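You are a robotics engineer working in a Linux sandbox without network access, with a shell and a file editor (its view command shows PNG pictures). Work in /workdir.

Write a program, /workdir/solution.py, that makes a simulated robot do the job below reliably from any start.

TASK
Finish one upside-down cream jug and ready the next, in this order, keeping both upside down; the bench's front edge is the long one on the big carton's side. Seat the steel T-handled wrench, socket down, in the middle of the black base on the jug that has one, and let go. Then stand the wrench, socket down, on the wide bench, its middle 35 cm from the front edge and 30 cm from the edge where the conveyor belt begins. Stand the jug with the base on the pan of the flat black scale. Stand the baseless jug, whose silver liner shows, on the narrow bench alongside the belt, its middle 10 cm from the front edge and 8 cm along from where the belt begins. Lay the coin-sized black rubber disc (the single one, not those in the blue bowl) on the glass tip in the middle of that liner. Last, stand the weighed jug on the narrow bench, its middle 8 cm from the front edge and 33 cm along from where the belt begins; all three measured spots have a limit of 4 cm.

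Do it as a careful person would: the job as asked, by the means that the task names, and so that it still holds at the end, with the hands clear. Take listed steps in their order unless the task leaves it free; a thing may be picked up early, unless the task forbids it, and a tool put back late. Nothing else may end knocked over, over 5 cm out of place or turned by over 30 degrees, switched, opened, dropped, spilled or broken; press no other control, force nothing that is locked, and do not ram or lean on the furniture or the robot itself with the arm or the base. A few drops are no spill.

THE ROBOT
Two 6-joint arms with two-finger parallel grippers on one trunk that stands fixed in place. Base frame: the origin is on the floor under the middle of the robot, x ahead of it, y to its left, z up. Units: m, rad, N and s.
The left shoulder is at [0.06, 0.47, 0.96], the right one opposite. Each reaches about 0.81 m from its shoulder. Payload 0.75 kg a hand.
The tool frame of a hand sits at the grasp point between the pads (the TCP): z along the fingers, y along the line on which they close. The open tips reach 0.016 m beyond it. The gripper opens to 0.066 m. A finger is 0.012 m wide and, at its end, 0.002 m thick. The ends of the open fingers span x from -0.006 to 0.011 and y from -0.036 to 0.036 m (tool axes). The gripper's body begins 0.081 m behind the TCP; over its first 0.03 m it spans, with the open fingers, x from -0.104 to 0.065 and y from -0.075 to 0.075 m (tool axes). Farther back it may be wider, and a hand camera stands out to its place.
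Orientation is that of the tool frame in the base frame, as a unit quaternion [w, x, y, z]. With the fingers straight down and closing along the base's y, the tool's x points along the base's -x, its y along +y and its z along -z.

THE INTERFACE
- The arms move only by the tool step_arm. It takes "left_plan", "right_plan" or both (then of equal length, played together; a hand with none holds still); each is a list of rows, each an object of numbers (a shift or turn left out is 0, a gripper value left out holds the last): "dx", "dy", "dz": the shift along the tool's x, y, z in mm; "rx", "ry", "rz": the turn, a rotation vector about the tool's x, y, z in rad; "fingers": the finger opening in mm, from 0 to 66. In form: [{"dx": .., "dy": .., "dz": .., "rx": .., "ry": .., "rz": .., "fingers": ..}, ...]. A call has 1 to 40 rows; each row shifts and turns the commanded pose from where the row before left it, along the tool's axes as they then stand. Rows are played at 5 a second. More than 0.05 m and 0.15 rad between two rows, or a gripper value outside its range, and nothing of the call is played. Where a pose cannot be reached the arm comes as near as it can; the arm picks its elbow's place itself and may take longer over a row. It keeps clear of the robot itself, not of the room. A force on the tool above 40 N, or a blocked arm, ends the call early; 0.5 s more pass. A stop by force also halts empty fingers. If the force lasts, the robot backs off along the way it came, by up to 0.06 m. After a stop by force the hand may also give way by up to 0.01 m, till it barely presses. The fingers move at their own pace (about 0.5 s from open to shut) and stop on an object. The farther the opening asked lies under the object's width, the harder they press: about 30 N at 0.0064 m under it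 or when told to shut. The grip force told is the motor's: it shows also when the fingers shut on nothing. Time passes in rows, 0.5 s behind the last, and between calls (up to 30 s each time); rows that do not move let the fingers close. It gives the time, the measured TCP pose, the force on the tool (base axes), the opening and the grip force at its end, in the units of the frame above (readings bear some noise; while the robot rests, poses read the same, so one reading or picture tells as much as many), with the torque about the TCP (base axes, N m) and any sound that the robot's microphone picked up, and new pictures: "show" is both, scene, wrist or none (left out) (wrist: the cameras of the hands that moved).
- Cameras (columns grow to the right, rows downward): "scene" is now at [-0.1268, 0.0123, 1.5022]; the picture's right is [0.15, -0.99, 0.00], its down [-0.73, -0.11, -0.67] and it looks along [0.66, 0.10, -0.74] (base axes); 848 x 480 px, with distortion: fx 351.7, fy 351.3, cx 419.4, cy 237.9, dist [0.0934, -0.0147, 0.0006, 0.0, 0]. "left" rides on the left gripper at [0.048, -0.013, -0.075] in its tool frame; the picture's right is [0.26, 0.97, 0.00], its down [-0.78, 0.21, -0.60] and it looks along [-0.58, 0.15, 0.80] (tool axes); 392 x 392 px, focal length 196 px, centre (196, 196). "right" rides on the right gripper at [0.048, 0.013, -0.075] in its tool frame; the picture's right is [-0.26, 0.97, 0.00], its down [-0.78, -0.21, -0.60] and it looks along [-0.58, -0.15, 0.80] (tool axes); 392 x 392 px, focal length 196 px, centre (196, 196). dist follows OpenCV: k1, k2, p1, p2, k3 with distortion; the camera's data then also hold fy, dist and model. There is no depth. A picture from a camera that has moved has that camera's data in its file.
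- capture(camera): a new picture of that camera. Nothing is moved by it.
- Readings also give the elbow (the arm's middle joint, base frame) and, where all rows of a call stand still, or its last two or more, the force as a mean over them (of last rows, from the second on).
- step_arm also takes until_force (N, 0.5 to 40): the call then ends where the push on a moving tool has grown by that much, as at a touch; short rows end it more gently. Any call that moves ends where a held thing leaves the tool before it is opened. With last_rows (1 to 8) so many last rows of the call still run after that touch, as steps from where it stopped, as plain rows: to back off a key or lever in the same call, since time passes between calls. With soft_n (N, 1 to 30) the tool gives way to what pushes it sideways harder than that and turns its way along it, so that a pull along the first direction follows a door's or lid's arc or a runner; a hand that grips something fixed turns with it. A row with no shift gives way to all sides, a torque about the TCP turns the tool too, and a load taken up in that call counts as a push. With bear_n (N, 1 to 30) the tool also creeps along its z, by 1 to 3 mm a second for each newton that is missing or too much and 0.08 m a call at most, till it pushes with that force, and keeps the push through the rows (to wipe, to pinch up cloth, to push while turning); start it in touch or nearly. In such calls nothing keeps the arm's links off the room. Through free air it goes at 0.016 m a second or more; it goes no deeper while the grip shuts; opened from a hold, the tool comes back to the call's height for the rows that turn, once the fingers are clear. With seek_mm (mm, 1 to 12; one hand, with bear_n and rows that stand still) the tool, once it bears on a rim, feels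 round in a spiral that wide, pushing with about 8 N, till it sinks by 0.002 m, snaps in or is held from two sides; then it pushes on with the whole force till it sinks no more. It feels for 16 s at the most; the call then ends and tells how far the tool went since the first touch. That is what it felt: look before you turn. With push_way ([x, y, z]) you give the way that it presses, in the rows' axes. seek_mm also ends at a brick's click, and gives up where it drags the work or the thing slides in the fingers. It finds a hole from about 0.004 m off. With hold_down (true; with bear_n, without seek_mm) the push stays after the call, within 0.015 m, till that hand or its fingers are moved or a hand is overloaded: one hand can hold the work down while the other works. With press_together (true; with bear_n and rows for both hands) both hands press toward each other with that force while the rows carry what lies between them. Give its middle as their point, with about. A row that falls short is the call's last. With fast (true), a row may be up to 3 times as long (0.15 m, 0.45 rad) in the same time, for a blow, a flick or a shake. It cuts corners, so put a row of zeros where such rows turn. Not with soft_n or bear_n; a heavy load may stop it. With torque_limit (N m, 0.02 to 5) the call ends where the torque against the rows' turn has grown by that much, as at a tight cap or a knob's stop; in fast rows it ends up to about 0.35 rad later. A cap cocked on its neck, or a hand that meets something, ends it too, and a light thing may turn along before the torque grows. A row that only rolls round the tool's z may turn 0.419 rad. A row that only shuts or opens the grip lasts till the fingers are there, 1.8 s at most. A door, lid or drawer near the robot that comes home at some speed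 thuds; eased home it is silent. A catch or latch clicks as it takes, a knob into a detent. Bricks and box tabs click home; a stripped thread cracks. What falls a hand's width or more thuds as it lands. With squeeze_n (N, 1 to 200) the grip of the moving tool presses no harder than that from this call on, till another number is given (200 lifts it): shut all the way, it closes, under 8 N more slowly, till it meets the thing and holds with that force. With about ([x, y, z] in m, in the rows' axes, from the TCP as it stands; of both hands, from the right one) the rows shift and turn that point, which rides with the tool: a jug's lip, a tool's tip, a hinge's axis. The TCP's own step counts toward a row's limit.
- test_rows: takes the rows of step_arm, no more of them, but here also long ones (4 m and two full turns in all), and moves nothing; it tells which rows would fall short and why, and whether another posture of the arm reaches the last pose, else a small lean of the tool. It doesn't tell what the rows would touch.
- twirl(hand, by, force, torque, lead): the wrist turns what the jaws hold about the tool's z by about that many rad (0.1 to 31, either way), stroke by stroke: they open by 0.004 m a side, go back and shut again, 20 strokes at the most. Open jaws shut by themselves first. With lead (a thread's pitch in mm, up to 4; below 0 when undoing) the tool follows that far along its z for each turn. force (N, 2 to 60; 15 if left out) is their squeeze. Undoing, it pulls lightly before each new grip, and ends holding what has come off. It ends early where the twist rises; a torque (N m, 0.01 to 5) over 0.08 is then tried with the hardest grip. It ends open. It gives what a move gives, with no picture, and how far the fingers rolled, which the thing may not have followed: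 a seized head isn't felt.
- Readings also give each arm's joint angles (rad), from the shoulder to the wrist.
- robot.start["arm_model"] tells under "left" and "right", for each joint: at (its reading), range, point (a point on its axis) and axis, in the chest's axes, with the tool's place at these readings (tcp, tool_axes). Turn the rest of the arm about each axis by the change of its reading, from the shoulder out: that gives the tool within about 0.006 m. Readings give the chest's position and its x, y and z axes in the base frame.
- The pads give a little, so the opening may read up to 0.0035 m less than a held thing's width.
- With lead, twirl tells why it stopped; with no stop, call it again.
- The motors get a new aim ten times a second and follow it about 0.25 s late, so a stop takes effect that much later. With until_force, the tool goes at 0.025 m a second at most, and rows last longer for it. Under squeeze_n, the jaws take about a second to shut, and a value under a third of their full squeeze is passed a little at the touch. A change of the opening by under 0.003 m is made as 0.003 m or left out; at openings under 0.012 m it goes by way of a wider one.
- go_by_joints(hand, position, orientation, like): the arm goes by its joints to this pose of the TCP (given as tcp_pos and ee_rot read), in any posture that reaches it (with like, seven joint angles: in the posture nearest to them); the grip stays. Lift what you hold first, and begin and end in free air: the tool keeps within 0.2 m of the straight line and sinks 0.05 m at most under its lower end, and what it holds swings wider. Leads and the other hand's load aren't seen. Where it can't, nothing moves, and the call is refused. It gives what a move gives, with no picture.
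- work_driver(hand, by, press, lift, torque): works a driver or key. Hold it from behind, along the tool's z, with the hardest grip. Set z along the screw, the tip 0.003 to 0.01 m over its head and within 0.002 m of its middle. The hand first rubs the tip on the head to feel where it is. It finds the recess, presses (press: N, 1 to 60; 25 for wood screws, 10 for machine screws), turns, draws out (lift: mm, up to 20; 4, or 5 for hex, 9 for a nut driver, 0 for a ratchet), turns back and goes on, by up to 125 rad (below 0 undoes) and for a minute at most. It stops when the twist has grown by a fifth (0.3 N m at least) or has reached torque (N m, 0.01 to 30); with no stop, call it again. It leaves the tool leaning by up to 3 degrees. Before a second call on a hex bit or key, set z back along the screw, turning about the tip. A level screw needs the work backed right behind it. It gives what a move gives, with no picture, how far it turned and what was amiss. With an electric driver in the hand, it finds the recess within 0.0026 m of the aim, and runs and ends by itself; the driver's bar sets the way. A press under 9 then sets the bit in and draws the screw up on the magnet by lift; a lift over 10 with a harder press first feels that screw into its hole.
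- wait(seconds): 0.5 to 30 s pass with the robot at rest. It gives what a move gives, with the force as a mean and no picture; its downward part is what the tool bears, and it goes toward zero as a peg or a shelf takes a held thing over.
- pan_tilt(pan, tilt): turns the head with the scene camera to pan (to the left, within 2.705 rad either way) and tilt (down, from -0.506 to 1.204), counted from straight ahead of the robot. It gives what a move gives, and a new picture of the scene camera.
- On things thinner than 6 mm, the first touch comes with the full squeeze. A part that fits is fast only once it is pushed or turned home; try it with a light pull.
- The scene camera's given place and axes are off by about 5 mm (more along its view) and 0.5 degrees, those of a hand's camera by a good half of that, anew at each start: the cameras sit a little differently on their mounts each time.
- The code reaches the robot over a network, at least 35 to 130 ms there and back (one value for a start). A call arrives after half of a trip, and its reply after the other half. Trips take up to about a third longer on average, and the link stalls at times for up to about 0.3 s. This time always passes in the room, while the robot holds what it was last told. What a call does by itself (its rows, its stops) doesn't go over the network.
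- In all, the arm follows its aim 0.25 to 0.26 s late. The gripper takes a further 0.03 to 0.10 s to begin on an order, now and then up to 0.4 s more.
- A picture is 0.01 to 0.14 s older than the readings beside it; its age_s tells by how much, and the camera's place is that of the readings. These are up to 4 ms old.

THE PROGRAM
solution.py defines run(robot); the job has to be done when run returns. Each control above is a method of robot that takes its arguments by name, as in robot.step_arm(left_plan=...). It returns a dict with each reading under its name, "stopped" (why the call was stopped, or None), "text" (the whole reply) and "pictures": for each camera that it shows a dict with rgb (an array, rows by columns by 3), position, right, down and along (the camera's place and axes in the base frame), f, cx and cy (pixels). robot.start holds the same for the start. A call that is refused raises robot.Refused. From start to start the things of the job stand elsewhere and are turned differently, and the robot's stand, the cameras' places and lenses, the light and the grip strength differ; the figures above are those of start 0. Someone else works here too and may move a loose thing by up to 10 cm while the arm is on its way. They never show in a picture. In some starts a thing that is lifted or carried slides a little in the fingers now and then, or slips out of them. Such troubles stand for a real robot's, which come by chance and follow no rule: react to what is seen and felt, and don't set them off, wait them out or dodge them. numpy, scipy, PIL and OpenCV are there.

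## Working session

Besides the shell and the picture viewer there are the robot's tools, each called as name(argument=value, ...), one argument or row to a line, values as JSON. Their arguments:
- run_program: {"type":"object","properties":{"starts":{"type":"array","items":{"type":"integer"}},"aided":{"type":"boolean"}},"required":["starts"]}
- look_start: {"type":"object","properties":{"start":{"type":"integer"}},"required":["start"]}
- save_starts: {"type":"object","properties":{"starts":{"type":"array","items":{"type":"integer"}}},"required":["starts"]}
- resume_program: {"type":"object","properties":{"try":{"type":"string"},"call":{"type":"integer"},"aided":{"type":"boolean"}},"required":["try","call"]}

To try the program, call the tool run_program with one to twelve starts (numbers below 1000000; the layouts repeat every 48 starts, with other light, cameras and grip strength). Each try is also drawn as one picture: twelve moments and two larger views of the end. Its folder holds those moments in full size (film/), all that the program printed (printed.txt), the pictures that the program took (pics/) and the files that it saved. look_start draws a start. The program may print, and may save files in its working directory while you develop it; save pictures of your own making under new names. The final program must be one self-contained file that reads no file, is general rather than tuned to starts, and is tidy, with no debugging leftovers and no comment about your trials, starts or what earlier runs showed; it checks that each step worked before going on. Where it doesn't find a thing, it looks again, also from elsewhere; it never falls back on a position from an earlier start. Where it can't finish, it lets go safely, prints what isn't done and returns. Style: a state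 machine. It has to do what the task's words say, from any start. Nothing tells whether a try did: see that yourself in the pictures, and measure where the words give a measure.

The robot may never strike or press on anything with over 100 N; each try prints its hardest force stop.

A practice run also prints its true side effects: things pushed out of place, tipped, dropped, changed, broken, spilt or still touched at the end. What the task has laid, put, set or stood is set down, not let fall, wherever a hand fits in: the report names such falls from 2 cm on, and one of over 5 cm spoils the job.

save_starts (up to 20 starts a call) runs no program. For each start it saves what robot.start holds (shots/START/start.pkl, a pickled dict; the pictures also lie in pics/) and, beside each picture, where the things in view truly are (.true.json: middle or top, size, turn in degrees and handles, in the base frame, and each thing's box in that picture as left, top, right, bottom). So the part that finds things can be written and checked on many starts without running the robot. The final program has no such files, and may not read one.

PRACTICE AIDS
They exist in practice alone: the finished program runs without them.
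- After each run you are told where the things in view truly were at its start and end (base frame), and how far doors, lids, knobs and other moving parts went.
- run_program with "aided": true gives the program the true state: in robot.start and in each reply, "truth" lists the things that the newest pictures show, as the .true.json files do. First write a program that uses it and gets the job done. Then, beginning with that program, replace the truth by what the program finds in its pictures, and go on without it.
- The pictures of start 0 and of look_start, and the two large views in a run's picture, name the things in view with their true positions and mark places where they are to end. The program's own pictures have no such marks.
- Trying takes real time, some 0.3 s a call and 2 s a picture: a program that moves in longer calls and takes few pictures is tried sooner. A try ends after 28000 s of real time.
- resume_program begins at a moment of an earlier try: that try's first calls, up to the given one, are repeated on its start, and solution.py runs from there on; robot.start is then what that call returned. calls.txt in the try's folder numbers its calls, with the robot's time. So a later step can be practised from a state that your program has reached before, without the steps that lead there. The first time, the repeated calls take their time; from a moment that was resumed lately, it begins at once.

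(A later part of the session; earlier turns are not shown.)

```bash
cd /workdir && cat src/p3*.py src/p4*.py
```

```text
# ---------------------------------------------------------------- the arms

SIDE = {"left": 1, "right": -1}
UPPER_ARM, UPPER_BEND, FOREARM, HAND = 0.30585, 0.196, 0.3, 0.1997
LIMITS = np.array([[-3.054, 3.054], [-1.815, 1.221], [0.035, 3.106], [-3.054, 3.054], [-1.832, 2.199], [-3.054, 3.054]])
WIDE_OPEN = 0.066
HIGH = 1.1                     # of the TCP, for travelling over the things


def rot_y(angle):
    c, s = np.cos(angle), np.sin(angle)
    return np.array([[c, 0, s], [0, 1, 0], [-s, 0, c]])


def rot_z(angle):
    c, s = np.cos(angle), np.sin(angle)
    return np.array([[c, -s, 0], [s, c, 0], [0, 0, 1]])


class Chain:
    """The kinematics of one arm."""

    def __init__(self, hand):
        self.shoulder = np.array([0.06, 0.47 * SIDE[hand], 0.96])
        self.mirror = np.where([1, 0, 0, 1, 0, 1], -SIDE[hand], 1.0)

    def links(self, q):
        """The elbow, the wrist and the tool's pose."""
        swivel, shoulder, elbow, roll, bend, spin = q * self.mirror
        elbow_at = self.shoulder + UPPER_ARM * (rot_z(swivel) @ rot_y(shoulder + UPPER_BEND))[:, 2]
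        forearm = rot_z(swivel) @ rot_y(shoulder + elbow)
        wrist_at = elbow_at + FOREARM * forearm[:, 2]
        R = forearm @ rot_z(roll) @ rot_y(bend) @ rot_z(spin)
        return elbow_at, wrist_at, Pose(wrist_at + HAND * R[:, 2], R)

    def forward(self, q):
        return self.links(q)[2]

    def stretch(self, q):
        return length(self.links(q)[1] - self.shoulder)

    def inverse(self, pose, near=None):
        """Joint angles with the elbow up, or None beyond reach; near picks the wrist's posture."""
        wrist = pose.p - HAND * pose.R[:, 2] - self.shoulder
        d = length(wrist)
        if not 0.12 < d < UPPER_ARM + FOREARM - 0.002:
            return None
        swivel, slope = bearing(wrist), np.arctan2(length(wrist[:2]), wrist[2])
        shoulder = slope - np.arccos((UPPER_ARM ** 2 + d * d - FOREARM ** 2) / (2 * UPPER_ARM * d)) - UPPER_BEND
        pitch = slope + np.arccos((FOREARM ** 2 + d * d - UPPER_ARM ** 2) / (2 * FOREARM * d))
        M = (rot_z(swivel) @ rot_y(pitch)).T @ pose.R
        roll, bend, spin = bearing(M[:, 2]), np.arccos(np.clip(M[2, 2], -1, 1)), np.arctan2(M[2, 1], -M[2, 0])
        ways = np.array([[swivel, shoulder, pitch - shoulder, roll, bend, spin],
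                         [swivel, shoulder, pitch - shoulder, wrap(roll + np.pi), -bend, wrap(spin + np.pi)]]) * self.mirror
        if near is None:
            return min(ways, key=lambda q: abs(q[3]))
        ways[:, 3::2] = near[3::2] + wrap(ways[:, 3::2] - near[3::2])
        return min(ways, key=lambda q: np.abs(q - near).sum())


def margin(q):
    return -1.0 if q is None else min((q - LIMITS[:, 0]).min(), (LIMITS[:, 1] - q).min())


def eased(duration):
    t = np.linspace(0, 1, int(duration * 7.5) + 3)[1:]
    return t * t * (3 - 2 * t)


class Link:
    """The robot and its latest readings."""

    def __init__(self, robot):
        self.robot = robot
        self.now = dict(robot.start)

    def call(self, name, **arguments):
        try:
            reply = getattr(self.robot, name)(**arguments)
        except self.robot.Refused as refusal:
            raise Trouble(f"{name} was refused: {refusal}") from refusal
        self.now.update(reply)
        return reply


class Arm(Chain):
    """Moves one arm so that the tool, not only its command, follows a path.

    Each joint trails its command by a dead band of friction. The band's middle is learnt from the
    readings, and the command leads the joint by half the band. The tool's true axes differ from the
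    read ones by a skew, which is learnt from how upright things look to the hand's camera."""

    BODY = np.vstack([grid([-0.028, 0.028], np.linspace(-0.075, 0.075, 7), [-0.081, -0.112]),
                      grid([-0.104, -0.065], [-0.022, 0.022], [-0.095, -0.125]),
                      grid([0.062], [-0.026, 0.026], [-0.065, -0.095]),
                      grid([-0.03, 0.03], [-0.025, 0.025], [-0.15, -0.2])])

    def __init__(self, link, hand):
        super().__init__(hand)
        self.link, self.hand = link, hand
        self.aim = self.read_pose()
        self.sag = np.zeros(6)
        self.skew = np.eye(3)
        self.mount = None
        self.offset = np.zeros(3)  # where this hand finds things, less where the head finds them
        self.load = None           # what it holds

    def read(self, name):
        return self.link.now[f"{self.hand}_{name}"]

    def read_pose(self):
        w, x, y, z = self.read("ee_rot")
        return Pose(np.array(self.read("tcp_pos"), float), Rotation.from_quat([x, y, z, w]).as_matrix())

    def joints(self):
        return np.delete(np.array(self.read("joint angles"), float), 2)

    def width(self):
        return self.read("gripper_width")

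    def tool(self, q=None):
        pose = self.read_pose() if q is None else self.forward(q)
        return Pose(pose.p, pose.R @ self.skew)

    def solve(self, tool, near=None):
        return self.inverse(Pose(tool.p, tool.R @ self.skew.T), near)

    def strain(self, tool):
        """How awkward a pose is: near a joint's limit, at full stretch or with a straight wrist."""
        q = self.solve(tool)
        if margin(q) < 0.06:
            return np.inf
        stretch = self.stretch(q)
        return (4 * max(0.3 - margin(q), 0) + 20 * max(stretch - 0.54, 0) + 200 * max(stretch - 0.585, 0)
                + 4 * max(0.35 - abs(q[4]), 0) * (0.5 + abs(q[3])) + 40 * max(0.2 - abs(q[4]), 0)
                + 0.3 * q[3] ** 2 + 0.05 * q[5] ** 2)

    def level(self, thing):
        """Corrects the skew by a thing that is known to be upright, and gives that thing's corrected pose."""
        tool = self.tool()
        skew = turn_of(self.read_pose().R.T @ turn(-thing.tilt()) @ tool.R)
        self.skew = turn(skew * min(1.0, 0.12 / max(length(skew), 1e-6)))
        return self.tool() @ tool.inverse() @ thing

    def body(self, q):
        """Points on the hand and the forearm."""
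        elbow, wrist, _ = self.links(q)
        forearm = np.linspace(elbow, wrist, 7) - 0.035 * UP
        return np.vstack([self.tool(q).put(self.BODY), forearm])

    def friction(self, q):
        """Middle and half width of each joint's dead band."""
        _, wrist, tool = self.links(q)
        reach = length(((tool.p + wrist) / 2 - self.shoulder)[:2])
        middle = self.sag + np.array([0, -0.0067 + 0.0295 * reach, 0, 0, 0, 0])
        if self.load and self.load.name != "disc":
            middle += length((tool.p - self.shoulder)[:2]) * np.array([0, 0.03, 0.006, 0, 0, 0])
        return middle, np.array([0.002, 0.002 + 0.039 * reach, 0.0055, 0.0025, 0.004, 0.003])

    def lag(self):
        q = self.joints()
        commanded = self.inverse(self.aim, q)
        return self.friction(q)[0] if commanded is None else np.clip(q - commanded, -0.08, 0.08)

    def send(self, poses, fingers=None, rest=0, **options):
        rows = []
        for pose in poses:
            step = self.aim.inverse() @ pose
            spin = turn_of(step.R)
            parts = int(max(length(step.p) / 0.045, length(spin) / 0.14)) + 1
            for k in range(parts):
                shift = turn(spin * k / parts).T @ step.p * 1000 / parts
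                rows.append(dict(zip(("dx", "dy", "dz", "rx", "ry", "rz"), np.r_[shift, spin / parts].tolist())))
            self.aim = pose
        rows += [{"dx": 0.0} for _ in range(rest)]
        if fingers is not None:
            rows[0]["fingers"] = float(fingers * 1000)
        for first in range(0, len(rows), 40):
            reply = self.link.call("step_arm", **{self.hand + "_plan": rows[first:first + 40]}, **options)
            if reply["stopped"]:
                self.aim = self.read_pose()
                raise Trouble(f"the {self.hand} arm was stopped: {reply['stopped']}")
            if "out of reach" in reply["text"]:
                self.aim = self.read_pose()
                self.by_joints(self.joints())
                raise Trouble(f"the {self.hand} arm fell short")
        return reply

    def by_joints(self, q):
        q = q - self.friction(q)[0]
        pose = self.forward(q)
        reply = self.link.call("go_by_joints", hand=self.hand, position=pose.p.tolist(), like=np.insert(q, 2, 0.0).tolist(),
                               orientation=np.roll(Rotation.from_matrix(pose.R).as_quat(), 1).tolist())
        self.aim = self.read_pose() if reply["stopped"] else pose
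        if reply["stopped"]:
            raise Trouble(f"the {self.hand} arm was stopped: {reply['stopped']}")

    def follow(self, path, **options):
        """Plays a list of joint angles, one a row."""
        before, lag = self.joints(), self.lag()
        q, way, poses = before, np.zeros(6), []
        for goal in path:
            moving = np.abs(goal - q) > 0.0015
            way, q = np.where(moving, np.sign(goal - q), way), np.where(moving, goal, q)
            middle, half = self.friction(goal)
            lag = np.where(way == 0, lag, middle - way * half)
            poses.append(self.forward(goal - lag))
        reply = self.send(poses, **options)
        lag, (middle, half) = self.lag(), self.friction(path[-1])
        slid = (self.joints() - before) * way > 0.004
        self.sag += 0.7 * (np.where(slid, lag + way * half, np.clip(middle, lag - half, lag + half)) - middle)
        return reply

    def swing(self, path, **options):
        """Follows a path in free air. Rows cannot take the wrist through its straight posture; the joints can."""
        for bent, part in groupby(range(len(path)), lambda k: abs(path[k][4]) > 0.17):
            part = list(part)
            if bent:
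                self.follow([path[k] for k in part], **options)
            else:
                self.by_joints(path[min(part[-1] + 1, len(path) - 1)])

    def straight(self, q, tools, speed):
        """Joint angles from q along straight lines through the tool poses, or None."""
        poses = [self.tool(q), *tools]
        legs = [(a, b.p - a.p, turn_of(a.R.T @ b.R)) for a, b in zip(poses, poses[1:])]
        ends = np.cumsum([max(length(shift), length(spin) / 5, 1e-4) / speed for _, shift, spin in legs])
        path = []
        for s in np.interp(eased(ends[-1]) * ends[-1], np.r_[0, ends], np.arange(len(legs) + 1)):
            k = min(int(s), len(legs) - 1)
            start, shift, spin = legs[k]
            before, q = q, self.solve(Pose(start.p + shift * (s - k), start.R @ turn(spin * (s - k))), q)
            if margin(q) < 0.01 or np.abs(q - before).max() > 0.5:
                return None
            path.append(q)
        return path

    def swung(self, q, goal, speed):
        """Joint angles from q to the goal's, each joint going evenly."""
        duration = np.max(np.abs(goal - q) * [0.5, 0.5, 0.4, 0.2, 0.25, 0.2]) / speed
        return [q + (goal - q) * s for s in eased(duration)]

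    def move(self, *tools, speed=0.12, **options):
        path = self.straight(self.joints(), tools, speed)
        if path is None:
            raise Trouble(f"the {self.hand} arm cannot reach {np.round(tools[-1].p, 2)}")
        return self.follow(path, **options)

    def settle(self, tool, within):
        for _ in range(4):
            miss = self.tool().inverse() @ tool
            if length(miss.p) < within and length(turn_of(miss.R)) < 10 * within:
                break
            self.move(tool, speed=0.04)

    def touch_down(self, press, most):
        """Sinks in small steps till the tool stays behind its command by press more than it did in the air."""
        start, least = self.aim.p[2], np.inf
        self.move(self.tool().shifted(-0.003 * UP), speed=0.02)
        while start - self.aim.p[2] < most + press + 0.03:
            behind = self.read_pose().p[2] - self.aim.p[2]
            least = min(least, behind)
            if behind - least > press or self.read("wrist_force")[2] > 18:
                return True
            self.send([self.aim.shifted(-0.003 * UP)])
        return False

    def grip(self, opening, force=200):
        self.send([], fingers=opening, rest=6, squeeze_n=force)
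        return self.width()

    def picture(self):
        return self.send([], rest=1, show="wrist")["pictures"].get(self.hand) or \
            self.link.call("capture", camera=self.hand)["pictures"][self.hand]

    def look(self):
        picture, tool = self.picture(), self.tool()
        return View(picture, tool @ self.mount).without((Fingers(self.width()), tool))


# ---------------------------------------------------------------- ways of holding the things

class Hold(NamedTuple):
    tool: Pose       # in the thing's frame
    opening: float   # of the fingers on the way in and out
    widths: tuple    # least and most that they may read when shut on it
    cost: float
    force: float = 200.0


class Load(NamedTuple):
    name: str
    hold: Hold
    pose: Pose       # in the tool's frame
    origin: Pose     # where it was taken


def backed(tool, distance):
    return tool.shifted(-distance * tool.R[:, 2])


def pinch(point, yaw, lean):
    """Fingers down with the middle of their tips at the point."""
    tool = fingers_down(point, yaw, lean)
    return tool.shifted(-tool.R @ [0.004, 0.0, 0.016])


def wrench_holds():
    """On the rod: from above at its middle, or from the side next to the socket."""
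    for yaw in (0.0, np.pi):
        for lean in (0.25, 0.35, 0.5):
            tool = fingers_down(Wrench.ROD_HEIGHT * UP, yaw, lean)
            yield Hold(tool.shifted(-tool.R @ [0.002, 0.0, 0.002]), 0.034, (0.004, 0.012), 2 * abs(lean - 0.35))
        for side, slant, lean in grid([1, -1], np.linspace(-0.45, 0.45, 7), [1.0, 1.1, 1.2]):
            rod, z = heading(yaw), fingers_down(np.zeros(3), yaw + side * np.pi / 2 + slant, lean).R[:, 2]
            y = unit(np.cross(rod, z))
            tool = Pose(0.055 * rod + Wrench.ROD_HEIGHT * UP + 0.003 * z, np.column_stack([np.cross(y, z), y, z]))
            yield Hold(tool, 0.04, (0.004, 0.012), 2 + 2 * abs(slant) + 6 * (1.2 - lean))


def rim_holds(radius, depth, azimuths, opening, widths):
    """Across a ring or a wall, the fingers leaning along it."""
    for azimuth, side, lean in grid(azimuths, [1, -1], [0.0, 0.15, 0.3, 0.45, 0.6]):
        tool = pinch(radius * heading(azimuth) + depth * UP, azimuth + side * np.pi / 2, lean)
        yield Hold(tool, opening, widths, 3 * (lean - 0.15) ** 2)


def disc_holds():
    for yaw, lean in grid(np.arange(24) * np.pi / 12, [0.0, 0.1, 0.25, 0.4, 0.55, 0.7]):
        yield Hold(pinch(0.003 * UP, yaw, lean), 0.046, (0.007, 0.031), 3 * (lean - 0.2) ** 2, 12.0)


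HOLDS = {
    "wrench": list(wrench_holds()),
    "based": list(rim_holds(0.048, BasedJug.FLOOR + 0.003, [np.pi / 4 + k * np.pi / 2 + d for k in range(4)
                                                             for d in (-0.3, 0.0, 0.3)], 0.044, (0.017, 0.027))),
    "baseless": list(rim_holds(0.074, Jug.top - 0.03, np.arange(1, 16) * np.pi / 8, 0.036, (0.0012, 0.008))),
    "disc": list(disc_holds()),
}
```

```bash
cd /workdir && cat src/p5*.py
```

```text
# ---------------------------------------------------------------- looking and handling

SHAPES = {"based": BasedJug(), "baseless": BaselessJug(), "stack": Stack(), "wrench": Wrench(), "disc": Disc(),
          "scale": Scale()}
BENCH_HEIGHT = 0.72
GAZES = [(0.0, 0.8), (0.25, 0.7), (-0.25, 0.9)]
LOOKOUTS = [("right", 0.22, -0.3), ("right", 0.2, -0.12), ("right", 0.2, -0.48), ("left", 0.25, 0.1), ("left", 0.3, 0.32)]
HEAD_SPREAD = [0.02, 0.02, 0.015, 0.005, 0.005, 0.1]
HAND_SPREAD = [0.02, 0.02, 0.015, 0.04, 0.04, 0.06]
CLOSE_SPREAD = [0.006, 0.006, 0.004, 0.006, 0.006, 0.01]


class Cell:
    """The robot at the bench: where the things are, and how they are found, taken and set down.

    Poses are kept as the head's camera finds them; each arm adds its own offset."""

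    def __init__(self, robot):
        self.link = Link(robot)
        self.arms = {hand: Arm(self.link, hand) for hand in SIDE}
        self.bench = None
        self.things = {}

    # ---- the head's camera

    def head_views(self):
        """Pictures from one gaze after another, each brought in line with the bench."""
        for pan, tilt in GAZES:
            view = View(self.link.call("pan_tilt", pan=pan, tilt=tilt)["pictures"]["scene"])
            near, extent = (self.bench, (0.03, 0.03, 0)) if self.bench else (upright((0.33, 0, BENCH_HEIGHT)), (0.2, 0.32, 0))
            seen = find(view, Bench(), near, extent, [0.02, 0.02, 0.0005, 0.002, 0.002, 0.05])
            if seen:
                self.bench = self.bench or upright(seen.pose.p, seen.pose.yaw())
                view.pose = self.bench @ upright(seen.pose.p, seen.pose.yaw()).inverse() @ view.pose
                yield view

    def unblocked(self, view, name, pose, offset=0.0):
        """The view less the things that stand nearer to its camera than the named one would at the pose."""
        def distance(key, at):
            return length(at.put(SHAPES[key].top * UP) - view.pose.p)

        others = {key: at.shifted(offset) for key, at in self.things.items() if key != name}
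        return view.without(*[(SHAPES[key], at) for key, at in others.items()
                              if SHAPES[key].top > 0.05 and distance(key, at) < distance(name, pose)])

    def spot_in(self, view, name, near, extent, swing):
        """A sighting in the head's picture, slid along the line of sight to the height of near."""
        shape = SHAPES[name]
        seen = find(self.unblocked(view, name, near), shape, near, (*extent, 0), HEAD_SPREAD, swing, 5 if extent[0] > 0.1 else 2)
        if not seen or seen.share < 0.55:
            return None
        middle, eye = seen.pose.put(shape.top / 2 * UP), view.pose.p
        middle = eye + (middle - eye) * (near.p[2] + shape.top / 2 - eye[2]) / (middle[2] - eye[2])
        return seen._replace(pose=upright(middle - shape.top / 2 * UP, seen.pose.yaw()))

    def spot(self, view, name):
        """Looks where the thing was left, and then all over the bench."""
        known, places = self.things.pop(name, None), []
        if known:
            places.append((known, (0.03, 0.03), 0.2))
        if name == "wrench" and "based" in self.things:
            places.append((self.things["based"].shifted(BasedJug.FLOOR * UP), (0.02, 0.02), np.pi))
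        if name == "based" and "scale" in self.things:
            places.append((self.pan(), (0.04, 0.04), np.pi))
        places.append((self.bench @ upright((0.24, 0.0, 0.0)), (0.24, 0.48 if name == "disc" else 0.56), np.pi))
        for place in places:
            seen = self.spot_in(view, name, *place)
            if seen:
                self.things[name] = seen.pose
                return True
        return False

    def survey(self, *needed):
        """Finds the tall things and the needed ones anew; what the head misses, the hands look for."""
        self.park()
        missing = [name for name in SHAPES if name in needed or SHAPES[name].top > 0.05]
        for view in self.head_views():
            missing = [name for name in missing if not self.spot(view, name)]
            if not set(missing) & set(needed):
                return
        if not self.bench:
            raise Trouble("the bench is not in sight")
        for name in set(missing) & set(needed):
            self.hunt(name)

    def pan(self):
        return self.things["scale"] @ upright(Scale.middle + Scale.top * UP)

    # ---- the hands' cameras

    def calibrate(self, arm):
        """Measures the camera's mount against the fingers, which are held up before the wall for it."""
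        pictures = []
        for yaw, lean in ((0.0, 1.05), (-0.3, 0.9), (0.3, 1.2), (-0.6, 1.1)):
            self.travel(arm, fingers_down((0.38, 0.5 * SIDE[arm.hand], 1.2), yaw * SIDE[arm.hand], lean), WIDE_OPEN)
            pictures.append(arm.picture())
            if len(pictures) > 1:
                arm.mount = measure_mount(pictures[-2:], arm.read_pose().inverse() @ camera_of(pictures[-1]), arm.width())
                if arm.mount:
                    return
        raise Trouble(f"the {arm.hand} camera does not show the fingers")

    def vantage(self, arm, tool, point, distance):
        """A pose like the tool's from which the point shows above the fingers."""
        for lean, d in grid([0.0, 0.15, 0.3], distance * np.array([1, 0.85, 0.7])):
            toward = unit(np.cross(tool.R[:, 2], (point - arm.shoulder) * [1, 1, 0]))
            R = turn(lean * toward) @ tool.R
            pose = Pose(point - R @ (arm.mount.p + d * np.array([-0.17, 0.0, 1.0])), R)
            if arm.strain(pose) < 4 and self.room(arm, arm.solve(pose)) > 0.015:
                return pose
        return backed(tool, 0.09)

    def hunt(self, name):
        """Looks for a thing from above, from one place after another."""
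        for hand, *place in LOOKOUTS:
            arm = self.arms[hand]
            near = (self.bench @ upright((*place, 0.0))).shifted(arm.offset)
            self.park(but=arm)
            self.travel(arm, self.vantage(arm, fingers_down(near.p + 0.3 * UP, -0.3 * SIDE[hand], 0.15), near.p, 0.46), WIDE_OPEN)
            view = self.unblocked(arm.look(), name, near, arm.offset)
            seen = find(view, SHAPES[name], near, (0.15, 0.15, 0), HAND_SPREAD, np.pi, 5)
            if seen and seen.share > 0.55:
                pose = arm.level(seen.pose)
                self.things[name] = upright((*(pose.p - arm.offset)[:2], BENCH_HEIGHT), pose.yaw())
                return
        raise Trouble(f"the {name} is not to be found")

    def measure(self, arm, name, near, extent, view=None):
        """The pose of a standing thing as the hand finds it."""
        shape, view = SHAPES[name], self.unblocked(view or arm.look(), name, near, arm.offset)
        if arm.load:
            view = view.without((SHAPES[arm.load.name], arm.tool() @ arm.load.pose))
        spread = np.array(HAND_SPREAD if extent > 0.02 else CLOSE_SPREAD)
        if shape.top < 0.01:
            spread[3:5] = 0.002
        if name == "wrench":
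            spread[3:] = np.maximum(spread[3:], [0.02, 0.02, 0.05])
        seen = find(view, shape, near, (extent, extent, min(extent, 0.01)), spread, *((0.12, 3) if extent > 0.02 else (0.0, 1)))
        if not seen:
            raise Trouble(f"the {name} is not where it was")
        if extent > 0.02:
            return arm.level(seen.pose)
        return seen.pose.turned(-seen.pose.tilt(), seen.pose.put(shape.top * UP))

    def check_load(self, arm, view=None):
        """Makes sure that the hand still holds its load, and measures how that sits in the fingers."""
        view, shape, (least, most) = view or arm.look(), SHAPES[arm.load.name], arm.load.hold.widths
        if not least <= arm.width() <= most:
            raise Trouble(f"the {arm.load.name} has slipped from the fingers")
        if shape.top > 0.01:
            seen = find_held(view, shape, arm.tool(), arm.tool() @ arm.load.pose)
            if seen.share > 0.6 and seen.count > 25:
                arm.load = arm.load._replace(pose=arm.tool().inverse() @ seen.pose)

    # ---- getting about

    def clearance(self, points, but=()):
        rooms = [SHAPES[name].room(pose.local(points)).min() for name, pose in self.things.items() if name not in but]
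        return min([*rooms, points[:, 2].min() - BENCH_HEIGHT + 0.01])

    def room(self, arm, q, but=()):
        """The least distance of the arm, its fingers and its load from the things and the bench."""
        tool = arm.tool(q)
        tips = tool.put(grid([0.004], [-0.04, 0.0, 0.04], [0.016, -0.03]))
        if arm.load:
            tips = np.vstack([tips, (tool @ arm.load.pose).put(SHAPES[arm.load.name].skin())])
            but = (*but, arm.load.name)
        return self.clearance(np.vstack([arm.body(q), tips]) - arm.offset, but)

    def raised(self, arm, q, height, least):
        """Joint angles with the tool lifted to a height, and drawn in by least or as far as the reach needs."""
        tool = arm.tool(q)
        inward = unit((arm.shoulder - tool.p) * [1, 1, 0])
        for d in np.arange(least, 0.21, 0.03) if height > tool.p[2] else ():
            high = arm.solve(tool.shifted((height - tool.p[2]) * UP + d * inward), q)
            if margin(high) > 0.06 and arm.stretch(high) < 0.585:
                return high
        return q

    def travel(self, arm, goal, fingers=None):
        """Goes to a pose in free air, over the things if they are in the way."""
        start, end, routes = arm.joints(), arm.solve(goal), []
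        if margin(end) < 0.01:
            raise Trouble(f"the {arm.hand} arm cannot reach {np.round(goal.p, 2)}")
        low = max(arm.tool().p[2], goal.p[2]) + 0.03
        heights = [(0, 0), (0, low), (low, low), (0, HIGH), (HIGH, 0), (HIGH, HIGH), (HIGH + 0.08, HIGH + 0.08)]
        for (out, home), inward in product(heights, (0.0, 0.06, 0.12)):
            stops = [start, self.raised(arm, start, out, inward), self.raised(arm, end, home, inward), end]
            path = [start] + [q for a, b in zip(stops, stops[1:]) if a is not b
                              for q in arm.swung(a, b, 0.16 if arm.load else 0.25)]
            rooms, places = np.array([self.room(arm, q) for q in path]), np.array([arm.tool(q).p for q in path])
            from_ends = [rooms[k] - 0.004 + 0.15 * length(places - places[k]) for k in (0, -1)]
            routes.append(((np.minimum(np.minimum(*from_ends), 0.035) - rooms).max(), len(routes), path[1:]))
            if routes[-1][0] <= 0:
                break
        lack, _, path = min(routes)
        if lack > 0.02:
            raise Trouble(f"the {arm.hand} arm has no free way")
        arm.swing(path, fingers=fingers)

    def park(self, but=None):
        for arm in self.arms.values():
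            rest = fingers_down((0.28, 0.52 * SIDE[arm.hand], 1.15), 0.0, 0.1)
            if arm is not but and length(arm.tool().p - rest.p) > 0.04:
                self.travel(arm, rest, WIDE_OPEN)

    # ---- taking and setting down

    def choose(self, name, goals):
        """The arm, hold and goal that suit best, or None. The goals come as (pose, cost)."""
        pose, options = self.things[name], []
        for arm in self.arms.values():
            for hold in HOLDS[name]:
                tool = pose.shifted(arm.offset) @ hold.tool
                cost = hold.cost + arm.strain(tool)
                if cost < 12:
                    cost += 0.3 * arm.strain(backed(tool, 0.07)) + 0.3 * arm.strain(tool.shifted(0.04 * UP))
                if cost < 12:
                    cost += self.crowding(arm, tool, name)
                    options.append((cost, arm, hold))
        best, choice = 25.0, None
        for cost, arm, hold in sorted(options, key=lambda option: option[0]):
            for goal, extra in goals:
                if cost + extra < best:
                    tool = goal.shifted(arm.offset) @ hold.tool
                    total = cost + extra + arm.strain(tool) + 0.3 * arm.strain(tool.shifted(0.04 * UP))
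                    if total < best:
                        total += 0.3 * arm.strain(backed(tool, 0.06)) + self.crowding(arm, tool, name)
                    if total < best:
                        best, choice = total, (arm, hold, goal)
        return choice

    def crowding(self, arm, tool, name):
        room = self.clearance(arm.body(arm.solve(tool)) - arm.offset, (name,))
        return np.inf if room < 0.006 else 100 * max(0.035 - room, 0)

    def take(self, arm, name, hold):
        shape, pose = SHAPES[name], self.things[name].shifted(arm.offset)
        self.park(but=arm)
        distance = 0.27 if shape.top > 0.1 else 0.22
        self.travel(arm, self.vantage(arm, pose @ hold.tool, pose.put(shape.top * UP), distance), WIDE_OPEN)
        pose = self.measure(arm, name, pose, 0.04)
        arm.offset = pose.p - self.things[name].p
        self.travel(arm, backed(pose @ hold.tool, 0.06))
        pose = self.measure(arm, name, pose, 0.012)
        tool = pose @ hold.tool
        arm.move(backed(tool, 0.04), fingers=hold.opening)
        arm.settle(backed(tool, 0.04), 0.003)
        arm.move(backed(tool, 0.006), speed=0.05)
        arm.settle(tool, 0.002)
        held = arm.tool().inverse() @ pose
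        width = arm.grip(0.0, hold.force)
        if not hold.widths[0] <= width <= hold.widths[1]:
            raise Trouble(f"the fingers did not shut on the {name} as they should")
        arm.load = Load(name, hold, held.shifted((hold.tool.inverse().p - held.p) * LEFT), pose)

    def holding(self, arm, pose):
        """The tool's pose that puts the load at the given one."""
        return pose @ arm.load.pose.inverse()

    def lift(self, arm, height):
        pose = arm.load.origin.shifted(height * UP)
        arm.move(self.holding(arm, pose), speed=0.05)
        self.check_load(arm)
        arm.move(self.holding(arm, pose), speed=0.05)

    def glide(self, arm, goal, height):
        """Carries the load upright and in a straight line, at the given level of its foot."""
        start = arm.tool() @ arm.load.pose
        yaw, by = start.yaw(), wrap(goal.yaw() - start.yaw())
        way = [upright((*(start.p + (goal.p - start.p) * s)[:2], height), yaw + by * s) for s in np.linspace(0, 1, 6)[1:]]
        arm.move(*[self.holding(arm, pose) for pose in way], speed=0.08)

    def set_down(self, arm, goal):
        for height in (0.02, 0.012):
            self.check_load(arm)
            arm.move(self.holding(arm, goal.shifted(height * UP)), speed=0.04)
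        if arm.load.name == "disc":
            arm.settle(self.holding(arm, goal.shifted(0.003 * UP)), 0.002)
        elif not arm.touch_down(0.008 if SHAPES[arm.load.name].top > 0.1 else 0.005, 0.04):
            raise Trouble(f"nothing is under the {arm.load.name}")
        self.release(arm, self.level_under(goal.p[2] - arm.offset[2]))

    @staticmethod
    def level_under(height):
        return min(BENCH_HEIGHT + np.array([0, Scale.top, BasedJug.FLOOR]), key=lambda level: abs(level - height))

    def release(self, arm, level):
        """Opens the fingers and draws them back the way they came; the load now stands at the given level."""
        load, tool = arm.load, arm.tool()
        pose = tool @ load.pose
        arm.grip(load.hold.opening)
        arm.load = None
        self.things[load.name] = upright((*(pose.p - arm.offset)[:2], level), pose.yaw())
        arm.move(backed(tool, 0.02), speed=0.04)
        arm.move(backed(tool, 0.06))
```

```bash
cd /workdir && cat src/p6*.py; cat dev/stub.py dev/lg.py dev/replay.py dev/rec.py dev/ov.py dev/show.py build.sh
```

```text
# ---------------------------------------------------------------- the job

WRENCH_SPOT, BASELESS_SPOT, WEIGHED_SPOT = (0.35, 0.30), (0.10, -0.08), (0.08, -0.33)
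NEAR_ENOUGH = 0.02
MOST_TRIES = 6


class Job(Cell):
    """Each state looks whether its step is done. If so it names the next state, else it acts and looks again."""

    STEPS = {
        "prepare": "getting ready",
        "seat_wrench": "seating the wrench in the base",
        "stand_wrench": "standing the wrench on the wide bench",
        "weigh_jug": "standing the jug with the base on the scale",
        "stand_baseless": "standing the baseless jug on the narrow bench",
        "lay_disc": "laying the disc on the glass tip",
        "stand_weighed": "standing the weighed jug on the narrow bench",
    }

    def run(self):
        state, tries = "prepare", dict.fromkeys(self.STEPS, 0)
        while state in self.STEPS and tries[state] < MOST_TRIES:
            tries[state] += 1
            try:
                state = getattr(self, state)()
            except Trouble as trouble:
                print(f"Trouble while {self.STEPS[state]}: {trouble}.")
                self.let_go()
        if state == "done":
            print("The job is done.")
        else:
            self.let_go()
            print("Not done: " + "; ".join(list(self.STEPS.values())[list(self.STEPS).index(state):]) + ".")

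    # ---- the states

    def prepare(self):
        for arm in self.arms.values():
            if not arm.mount:
                self.calibrate(arm)
        return "seat_wrench"

    def seat_wrench(self):
        self.survey("based", "wrench")
        jug, wrench = self.things["based"], self.things["wrench"]
        seats = [jug @ upright(BasedJug.FLOOR * UP, np.pi / 4 + k * np.pi / 2) for k in range(4)]
        goals = [(seat, 0.3 * abs(wrap(seat.yaw() - wrench.yaw())) + self.onward_strain(seat)) for seat in seats]
        arm, hold, seat = self.plan("wrench", goals)
        self.take(arm, "wrench", hold)
        self.lift(arm, 0.03)
        jug = self.insert(arm, jug.inverse() @ seat)
        view = arm.look()
        wrench = self.measure(arm, "wrench", self.things["wrench"].shifted(arm.offset), 0.012, view)
        miss = self.measure(arm, "based", jug, 0.012, view).local(wrench.p) - BasedJug.FLOOR * UP
        print('  seated', miss * 1000)
        return "stand_wrench"

    def stand_wrench(self):
        self.survey("wrench")
        if self.stands_on("wrench", self.spot_pose(WRENCH_SPOT)):
            return "weigh_jug"
        arm, hold, goal = self.plan("wrench", self.goals("wrench", self.spot_pose(WRENCH_SPOT)))
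        self.take(arm, "wrench", hold)
        self.lift(arm, 0.035)
        goal = goal.shifted(arm.offset)
        self.travel(arm, self.holding(arm, goal.shifted(0.04 * UP)))
        self.set_down(arm, goal)
        return "stand_wrench"

    def weigh_jug(self):
        self.survey("based", "scale")
        if self.stands_on("based", self.pan()):
            return "stand_baseless"
        self.shift_jug("based", self.pan())
        return "weigh_jug"

    def stand_baseless(self):
        self.survey("baseless")
        if self.stands_on("baseless", self.spot_pose(BASELESS_SPOT)):
            return "lay_disc"
        self.shift_jug("baseless", self.spot_pose(BASELESS_SPOT))
        return "stand_baseless"

    def lay_disc(self):
        self.survey("baseless", "disc")
        tip = self.things["baseless"].put(BaselessJug.TIP * UP)
        arm, hold, goal = self.plan("disc", [(upright(tip, yaw), 0.5 * abs(yaw)) for yaw in np.linspace(-1.5, 1.5, 13)])
        self.take(arm, "disc", hold)
        self.lift(arm, 0.03)
        jug = self.things["baseless"].shifted(arm.offset)
        self.travel(arm, self.vantage(arm, self.holding(arm, goal.shifted(arm.offset)), jug.put(Jug.top * UP), 0.25))
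        jug = self.measure(arm, "baseless", jug, 0.04)
        for height in (0.045, 0.015):
            self.check_load(arm)
            arm.move(self.holding(arm, upright(jug.put((BaselessJug.TIP + height) * UP), goal.yaw())), speed=0.08)
            jug = self.measure(arm, "baseless", jug, 0.012)
        arm.settle(self.holding(arm, upright(jug.put((BaselessJug.TIP + 0.003) * UP), goal.yaw())), 0.002)
        self.release(arm, BENCH_HEIGHT + BaselessJug.TIP)
        arm.look()
        del self.things["disc"]
        return "stand_weighed"

    def stand_weighed(self):
        self.survey("based")
        if self.stands_on("based", self.spot_pose(WEIGHED_SPOT)):
            return "done"
        self.shift_jug("based", self.spot_pose(WEIGHED_SPOT))
        return "stand_weighed"

    # ---- their parts

    def spot_pose(self, spot):
        return self.bench @ upright((*spot, 0.0))

    def middle_of(self, name, place):
        """The point of a thing that belongs over the place: on the pan, that is the jug's axis."""
        return SHAPES[name].middle if place.p[2] < BENCH_HEIGHT + 0.005 else np.zeros(3)

    def stands_on(self, name, place):
        miss = self.things[name].put(self.middle_of(name, place)) - place.p
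        return length(miss[:2]) < NEAR_ENOUGH and abs(miss[2]) < 0.05

    def goals(self, name, place):
        """The poses that put a thing on a place, each with what it costs in turning and in crowding."""
        shape, start, goals = SHAPES[name], self.things[name], []
        for by in np.linspace(-1.8, 1.8, 19):
            goal = upright(place.p, start.yaw() + by) @ upright(-self.middle_of(name, place))
            shares = np.linspace(0.25, 1, 4) if isinstance(shape, Jug) else [1.0]
            room = min(self.clearance(upright(start.p + (goal.p - start.p) * s + 0.03 * UP, start.yaw() + by * s)
                                      .put(shape.skin()), (name,)) for s in shares)
            if room > 0.002:
                goals.append((goal, 0.6 * abs(by) + 150 * max(0.025 - room, 0)))
        return goals

    def onward_strain(self, seat):
        """How hard it would be for the left hand to take the wrench from this seat."""
        return min(6.0, *(self.arms["left"].strain(seat @ hold.tool) + hold.cost for hold in HOLDS["wrench"]))

    def plan(self, name, goals):
        choice = self.choose(name, goals)
        if not choice:
            raise Trouble(f"no hand can take the {name} where it has to go")
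        return choice

    def shift_jug(self, name, place):
        arm, hold, goal = self.plan(name, self.goals(name, place))
        self.take(arm, name, hold)
        goal = goal.shifted(arm.offset)
        height = max(goal.p[2], arm.load.origin.p[2]) + 0.018
        self.lift(arm, height - arm.load.origin.p[2])
        self.glide(arm, goal, height)
        self.set_down(arm, goal)

    def insert(self, arm, seat):
        """Steers the held wrench into the base, whose seat is given in the jug's frame, and lets it go."""
        jug, rim = self.things["based"].shifted(arm.offset), BasedJug.CROWN - BasedJug.FLOOR
        beside = self.holding(arm, jug @ seat @ upright((0.0, 0.0, 0.045)))
        self.travel(arm, beside.shifted(beside.R @ [-0.012, 0.05 * SIDE[arm.hand], 0.0]))
        view = arm.look()
        self.check_load(arm, view)
        jug = self.measure(arm, "based", jug, 0.04, view)
        arm.move(self.holding(arm, jug @ seat @ upright((0.0, 0.0, 0.025))), speed=0.06)
        for attempt in range(24):
            view = arm.look()
            self.check_load(arm, view)
            jug = self.measure(arm, "based", jug, 0.004, view)
            miss = ((jug @ seat).inverse() @ arm.tool() @ arm.load.pose).p
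            print('  miss', attempt, miss * 1000)
            if miss[2] < rim - 0.003:
                arm.touch_down(0.004, 0.012)
                self.release(arm, BENCH_HEIGHT + BasedJug.FLOOR)
                return jug
            aside = 0.0007 * heading(2.4 * attempt) * (attempt > 6)
            over, inside = (self.holding(arm, jug @ seat @ upright(aside + z * UP)) for z in (rim + 0.004, rim - 0.006))
            if miss[2] > rim + 0.008 or length(miss[:2]) > 0.003:
                arm.move(arm.tool().shifted(max(rim + 0.004 - miss[2], 0) * UP), over, speed=0.03)
            else:
                arm.move(arm.tool().shifted(max(rim + 0.004 - miss[2], 0) * UP), over, inside, speed=0.015)
        raise Trouble("the wrench does not go into the base")

    def let_go(self):
        """Puts back what a hand still holds, and frees the hands."""
        for arm in self.arms.values():
            try:
                if arm.load and arm.load.hold.widths[0] <= arm.width():
                    origin = arm.load.origin
                    if isinstance(SHAPES[arm.load.name], Jug):
                        self.glide(arm, origin, max((arm.tool() @ arm.load.pose).p[2], origin.p[2] + 0.02))
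                    else:
                        self.travel(arm, self.holding(arm, origin.shifted(0.04 * UP)))
                    self.set_down(arm, origin)
            except Trouble as trouble:
                print(f"Trouble while putting back: {trouble}.")
            try:
                if arm.load or arm.tool().p[2] < HIGH:
                    arm.grip(max(arm.width(), 0.044))
                    arm.load = None
                    arm.move(backed(arm.tool(), 0.05), speed=0.06)
            except Trouble as trouble:
                print(f"Trouble while letting go: {trouble}.")


def run(robot):
    Job(robot).run()
import sys, os, time, traceback
sys.path.insert(0,'/workdir/dev')
import importlib, job, rec, draw
import numpy as np, cv2
from job import *
def instrument(R):
    np.set_printoptions(linewidth=200,suppress=True,precision=1)
    os.makedirs('ov',exist_ok=True)
    NAMES={'BasedJug':'based vacuum jug','BaselessJug':'baseless vacuum jug','Wrench':'socket wrench','Disc':'rubber tip guard'}
    depth=[0]; cnt=[0]
    def log(tag,view,shape,seen,near):
        n=type(shape).__name__; hand=view.rgb.shape[1]<500
        print(f'  #{R.n} {tag} {"H" if hand else "S"} {n}', 'NONE near' if not seen else f'{seen.share:.2f}/{seen.count}',(seen.pose if seen else near).p*1000,'' if not seen else f'yaw {np.degrees(seen.pose.yaw()):.1f} tilt {np.degrees(seen.pose.tilt()[:2])} d {(seen.pose.put(shape.top*UP)-near.put(shape.top*UP))*1000}')
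        if n!='Bench' or not seen:
            cnt[0]+=1; cv2.imwrite(f'ov/{R.n:03d}_{cnt[0]:03d}_{n}.jpg',draw.overlay(view,[(shape,seen.pose if seen else near)],2))
    f0,fit0=job.find,job.fit
    def find(view,shape,near,*a,**k):
        depth[0]+=1; s=f0(view,shape,near,*a,**k); depth[0]-=1; log('find',view,shape,s,near); return s
    def fit(view,shape,pose,*a,**k):
        s=fit0(view,shape,pose,*a,**k)
        if not depth[0] and len(k.get('reaches',()))!=8: log('fit',view,shape,s,pose)
        return s
    fh0=job.find_held
    def find_held(view,shape,tool,last):
        depth[0]+=1; s=fh0(view,shape,tool,last); depth[0]-=1; log('held',view,shape,s,last); return s
    job.find,job.fit,job.find_held=find,fit,find_held
    def truth(only=None):
        out=[]
        for t in R.truth or []:
            if t['name'] in (NAMES.values() if only is None else [NAMES[type(SHAPES[only]).__name__]]) and 'centre' in t and t['centre'][0]<.8: out.append(f"{t['name'][:8]} {np.array(t['centre'])*1000} y{t['yaw']:.0f} t{t['tilt']} z{t['foot_top_z'][0]}")
        return '; '.join(out)
    def trace(cls,name,show=None):
        f=getattr(cls,name)
        def g(self,*a,**k):
            t=time.process_time(); n=R.n
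            if show is None: print(f'#{R.n} {name} t={R.last.get("clock")}',truth() if name in Job.STEPS else '')
            r=f(self,*a,**k)
            if show: print(f'  #{n}-{R.n} {name}',show(self,a,r),f'cpu {time.process_time()-t:.1f}')
            return r
        setattr(cls,name,g)
    for s in list(Job.STEPS)+['let_go']: trace(Job,s)
    def choice(s,a,r):
        if not r: return None
        arm,h,g=r; T=s.things[a[0]]@h.tool
        return f'{arm.hand} z {T.R[:,2].round(2).tolist()} p {T.p*1000} q {np.degrees(arm.solve(T))} dyaw {np.degrees(wrap(g.yaw()-s.things[a[0]].yaw())):.0f} q {np.degrees(arm.solve(g@h.tool))}'
    trace(Cell,'choose',choice)
    trace(Cell,'take',lambda s,a,r:f'w {a[0].width()*1000:.1f} off {a[0].offset*1000} skew {np.degrees(turn_of(a[0].skew))} held-nominal {(a[2].tool@a[0].load.pose).put(a[2].tool.p)*1000-a[2].tool.p*1000}')
    trace(Cell,'check_load',lambda s,a,r:f'w {a[0].width()*1000:.1f} '+truth(a[0].load.name))
    trace(Arm,'touch_down',lambda s,a,r:f'{r} lag {(s.read_pose().p-s.aim.p)*1000} F {s.read("wrist_force")}')
    trace(Arm,'by_joints',lambda s,a,r:f'{np.degrees(a[0])} {np.degrees(s.joints())} t {R.last["clock"]}')
    trace(Cell,'calibrate',lambda s,a,r:a[0].mount.p*1000)
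def run(robot):
    sys.stdout=open('out.txt','w',buffering=1)
    import shutil; shutil.copy('/workdir/dev/job.py','job.py')
    R=rec.Rec(robot); instrument(R)
    try: job.run(R)
    except Exception: traceback.print_exc(file=sys.stdout)
    print('calls',R.n,'clock',R.last.get('clock'))
    sys.stdout=sys.__stdout__
    print(''.join(l for l in open('out.txt') if l[0] not in ' #')[-700:])
import sys,glob,re
run=sorted(glob.glob('/workdir/runs/'+sys.argv[1]+('' if 'start' in sys.argv[1] else '*')))[0]
a,b=(int(x) for x in (sys.argv[2:4] or (0,9999))); pat=sys.argv[4] if len(sys.argv)>4 else ' S | cpu nothing'
n=0
for l in open(run+'/out.txt'):
    m=re.match(r'\s*#(\d+)(?:-(\d+))?',l)
    if m: n=int(m.group(2) or m.group(1))
    if a<=n<=b and not re.search(pat,l):
        l=re.sub(r' cpu .*| \(right hand\)| \(left hand\)|; the commanded pose.*','',l.rstrip()); l=re.sub(r'(\d)\.(?=[ \]])',r'\1',l); l=re.sub(r'\[ +','[',re.sub(r'(?<=\S) +',' ',l)).replace(' ]',']').replace(' t0 z0.72;',';')
        print(l[:210])
import sys,glob,os,importlib.util; sys.path.insert(0,'/workdir/dev')
import rec, numpy as np
np.set_printoptions(linewidth=200,suppress=True,precision=3)
class End(BaseException): pass
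class Fake:
    class Refused(Exception): pass
    def __init__(s,L,stop): s.L=L; s.n=0; s.start=L[0][2]; s.stop=stop
    def __getattr__(s,name):
        def call(**kw):
            if s.n>=min(s.stop,len(s.L)-1): raise End
            s.n+=1; assert s.L[s.n][0]==name,(s.n,name,s.L[s.n][0]); return s.L[s.n][2]
        return call
def path(run): return run if run.startswith('runs') else sorted(glob.glob('/workdir/runs/'+run+('' if 'start' in run else '*')))[0]
def module(run,own=True):
    f=path(run)+'/job.py' if own else '/workdir/dev/job.py'
    sp=importlib.util.spec_from_file_location('jobm',f); m=importlib.util.module_from_spec(sp); sp.loader.exec_module(m); return m
def replay(run,stop,m=None,hook=None):
    m=m or module(run); L=rec.load(path(run)); F=Fake(L,stop); J=m.Job(F)
    if hook: hook(m,J,F)
    try: J.run()
    except End: pass
    return m,J,F
import pickle, cv2, numpy as np, time, copy
def pack(r):
    r=dict(r); r.pop('text',None) if len(r.get('text',''))>3000 else None
    P={}
    for k,c in r.get('pictures',{}).items():
        c=dict(c); c['rgb']=cv2.imencode('.png',c['rgb'],[cv2.IMWRITE_PNG_COMPRESSION,1])[1]; P[k]=c
    r['pictures']=P
    return r
def unpack(r):
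    for c in r.get('pictures',{}).values():
        if c['rgb'].ndim<3: c['rgb']=cv2.imdecode(c['rgb'],cv2.IMREAD_COLOR)
    return r
class Rec:
    def __init__(s,robot):
        s.robot=robot; s.start=robot.start; s.Refused=robot.Refused; s.f=open('log.pkl','wb'); s.n=0
        s.last=robot.start; s.truth=robot.start.get('truth')
        pickle.dump(('start',{},pack(robot.start)),s.f)
    def __getattr__(s,name):
        def call(**kw):
            r=getattr(s.robot,name)(**kw); s.n+=1; s.last=r
            if 'truth' in r: s.truth=r['truth']
            pickle.dump((name,kw,pack(r)),s.f); s.f.flush()
            return r
        return call
    def note(s,tag,**kw):
        pickle.dump(('note',dict(tag=tag,**kw),{}),s.f); s.f.flush()
def load(path,notes=False):
    import os
    if os.path.isdir(path): path+='/log.pkl'
    out=[]
    with open(path,'rb') as f:
        while True:
            try: n,k,r=pickle.load(f)
            except EOFError: break
            if n=='note' and not notes: continue
            out.append((n,k,unpack(r)))
    return out
def thing(truth,name,near=None):
    T=[t for t in truth if t['name']==name]
    if near is not None: T.sort(key=lambda t:np.linalg.norm(np.array(t.get('centre',t.get('top')))[:len(near)]-near))
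    return T[0] if T else None
import sys,glob,os; sys.path.insert(0,'/workdir/dev')
from mont import mont; import cv2
# usage: ov.py run cols scale pattern...   (call numbers, optionally with shape: 23 or 23W)
run=sys.argv[1]
run=max(glob.glob('runs/*/'),key=os.path.getmtime) if run=='last' else sorted(glob.glob('runs/'+run+('' if 'start' in run else '*')))[0]
F=[]
for a in sys.argv[4:]:
    n=int(''.join(c for c in a if c.isdigit())); t=''.join(c for c in a if not c.isdigit())
    F+=sorted(glob.glob(f'{run}/ov/{n:03d}_*_{t}*'))
ims=[cv2.imread(f) for f in F]; ims=[i[:520] if i.shape[1]<900 else i[200:720,450:1234] for i in ims]
mont(ims,int(sys.argv[2]),'view/a.png',scale=float(sys.argv[3]),labels=[os.path.basename(f)[:3]+os.path.basename(f)[7:-4] for f in F])
import sys,glob,os; sys.path.insert(0,'dev')
from rec import *; from mont import mont
# usage: show.py run cols scale n1 n2 ...   (call numbers; suffix s/l/r picks camera)
run=sys.argv[1]
if run=='last': run=max(glob.glob('runs/*/'),key=os.path.getmtime)
elif not run.startswith('runs'): run=glob.glob('runs/'+run+'*')[0]
L=load(run); cols=int(sys.argv[2]); sc=float(sys.argv[3]); ims=[];lab=[]
if len(sys.argv)==4: print([f"{i}{c[0]}" for i,(n,k,r) in enumerate(L) for c in r.get('pictures',{})]); sys.exit()
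for a in sys.argv[4:]:
    i=int(a.rstrip('slr'))
    for c,p in L[i][2]['pictures'].items():
        if a[-1].isdigit() or a[-1]==c[0]:
            im=np.uint8(255*(p['rgb'][...,::-1]/255.)**.75)
            if c=='scene': im=cv2.resize(im[100:380,270:620],(490,392),interpolation=cv2.INTER_CUBIC)[:,49:441]
            ims.append(im); lab.append(f'{i}{c[0]}')
mont(ims,cols,'view/a.png',scale=sc,labels=lab)
#!/bin/bash
cd /workdir && cat src/p*.py > dev/job.py
```

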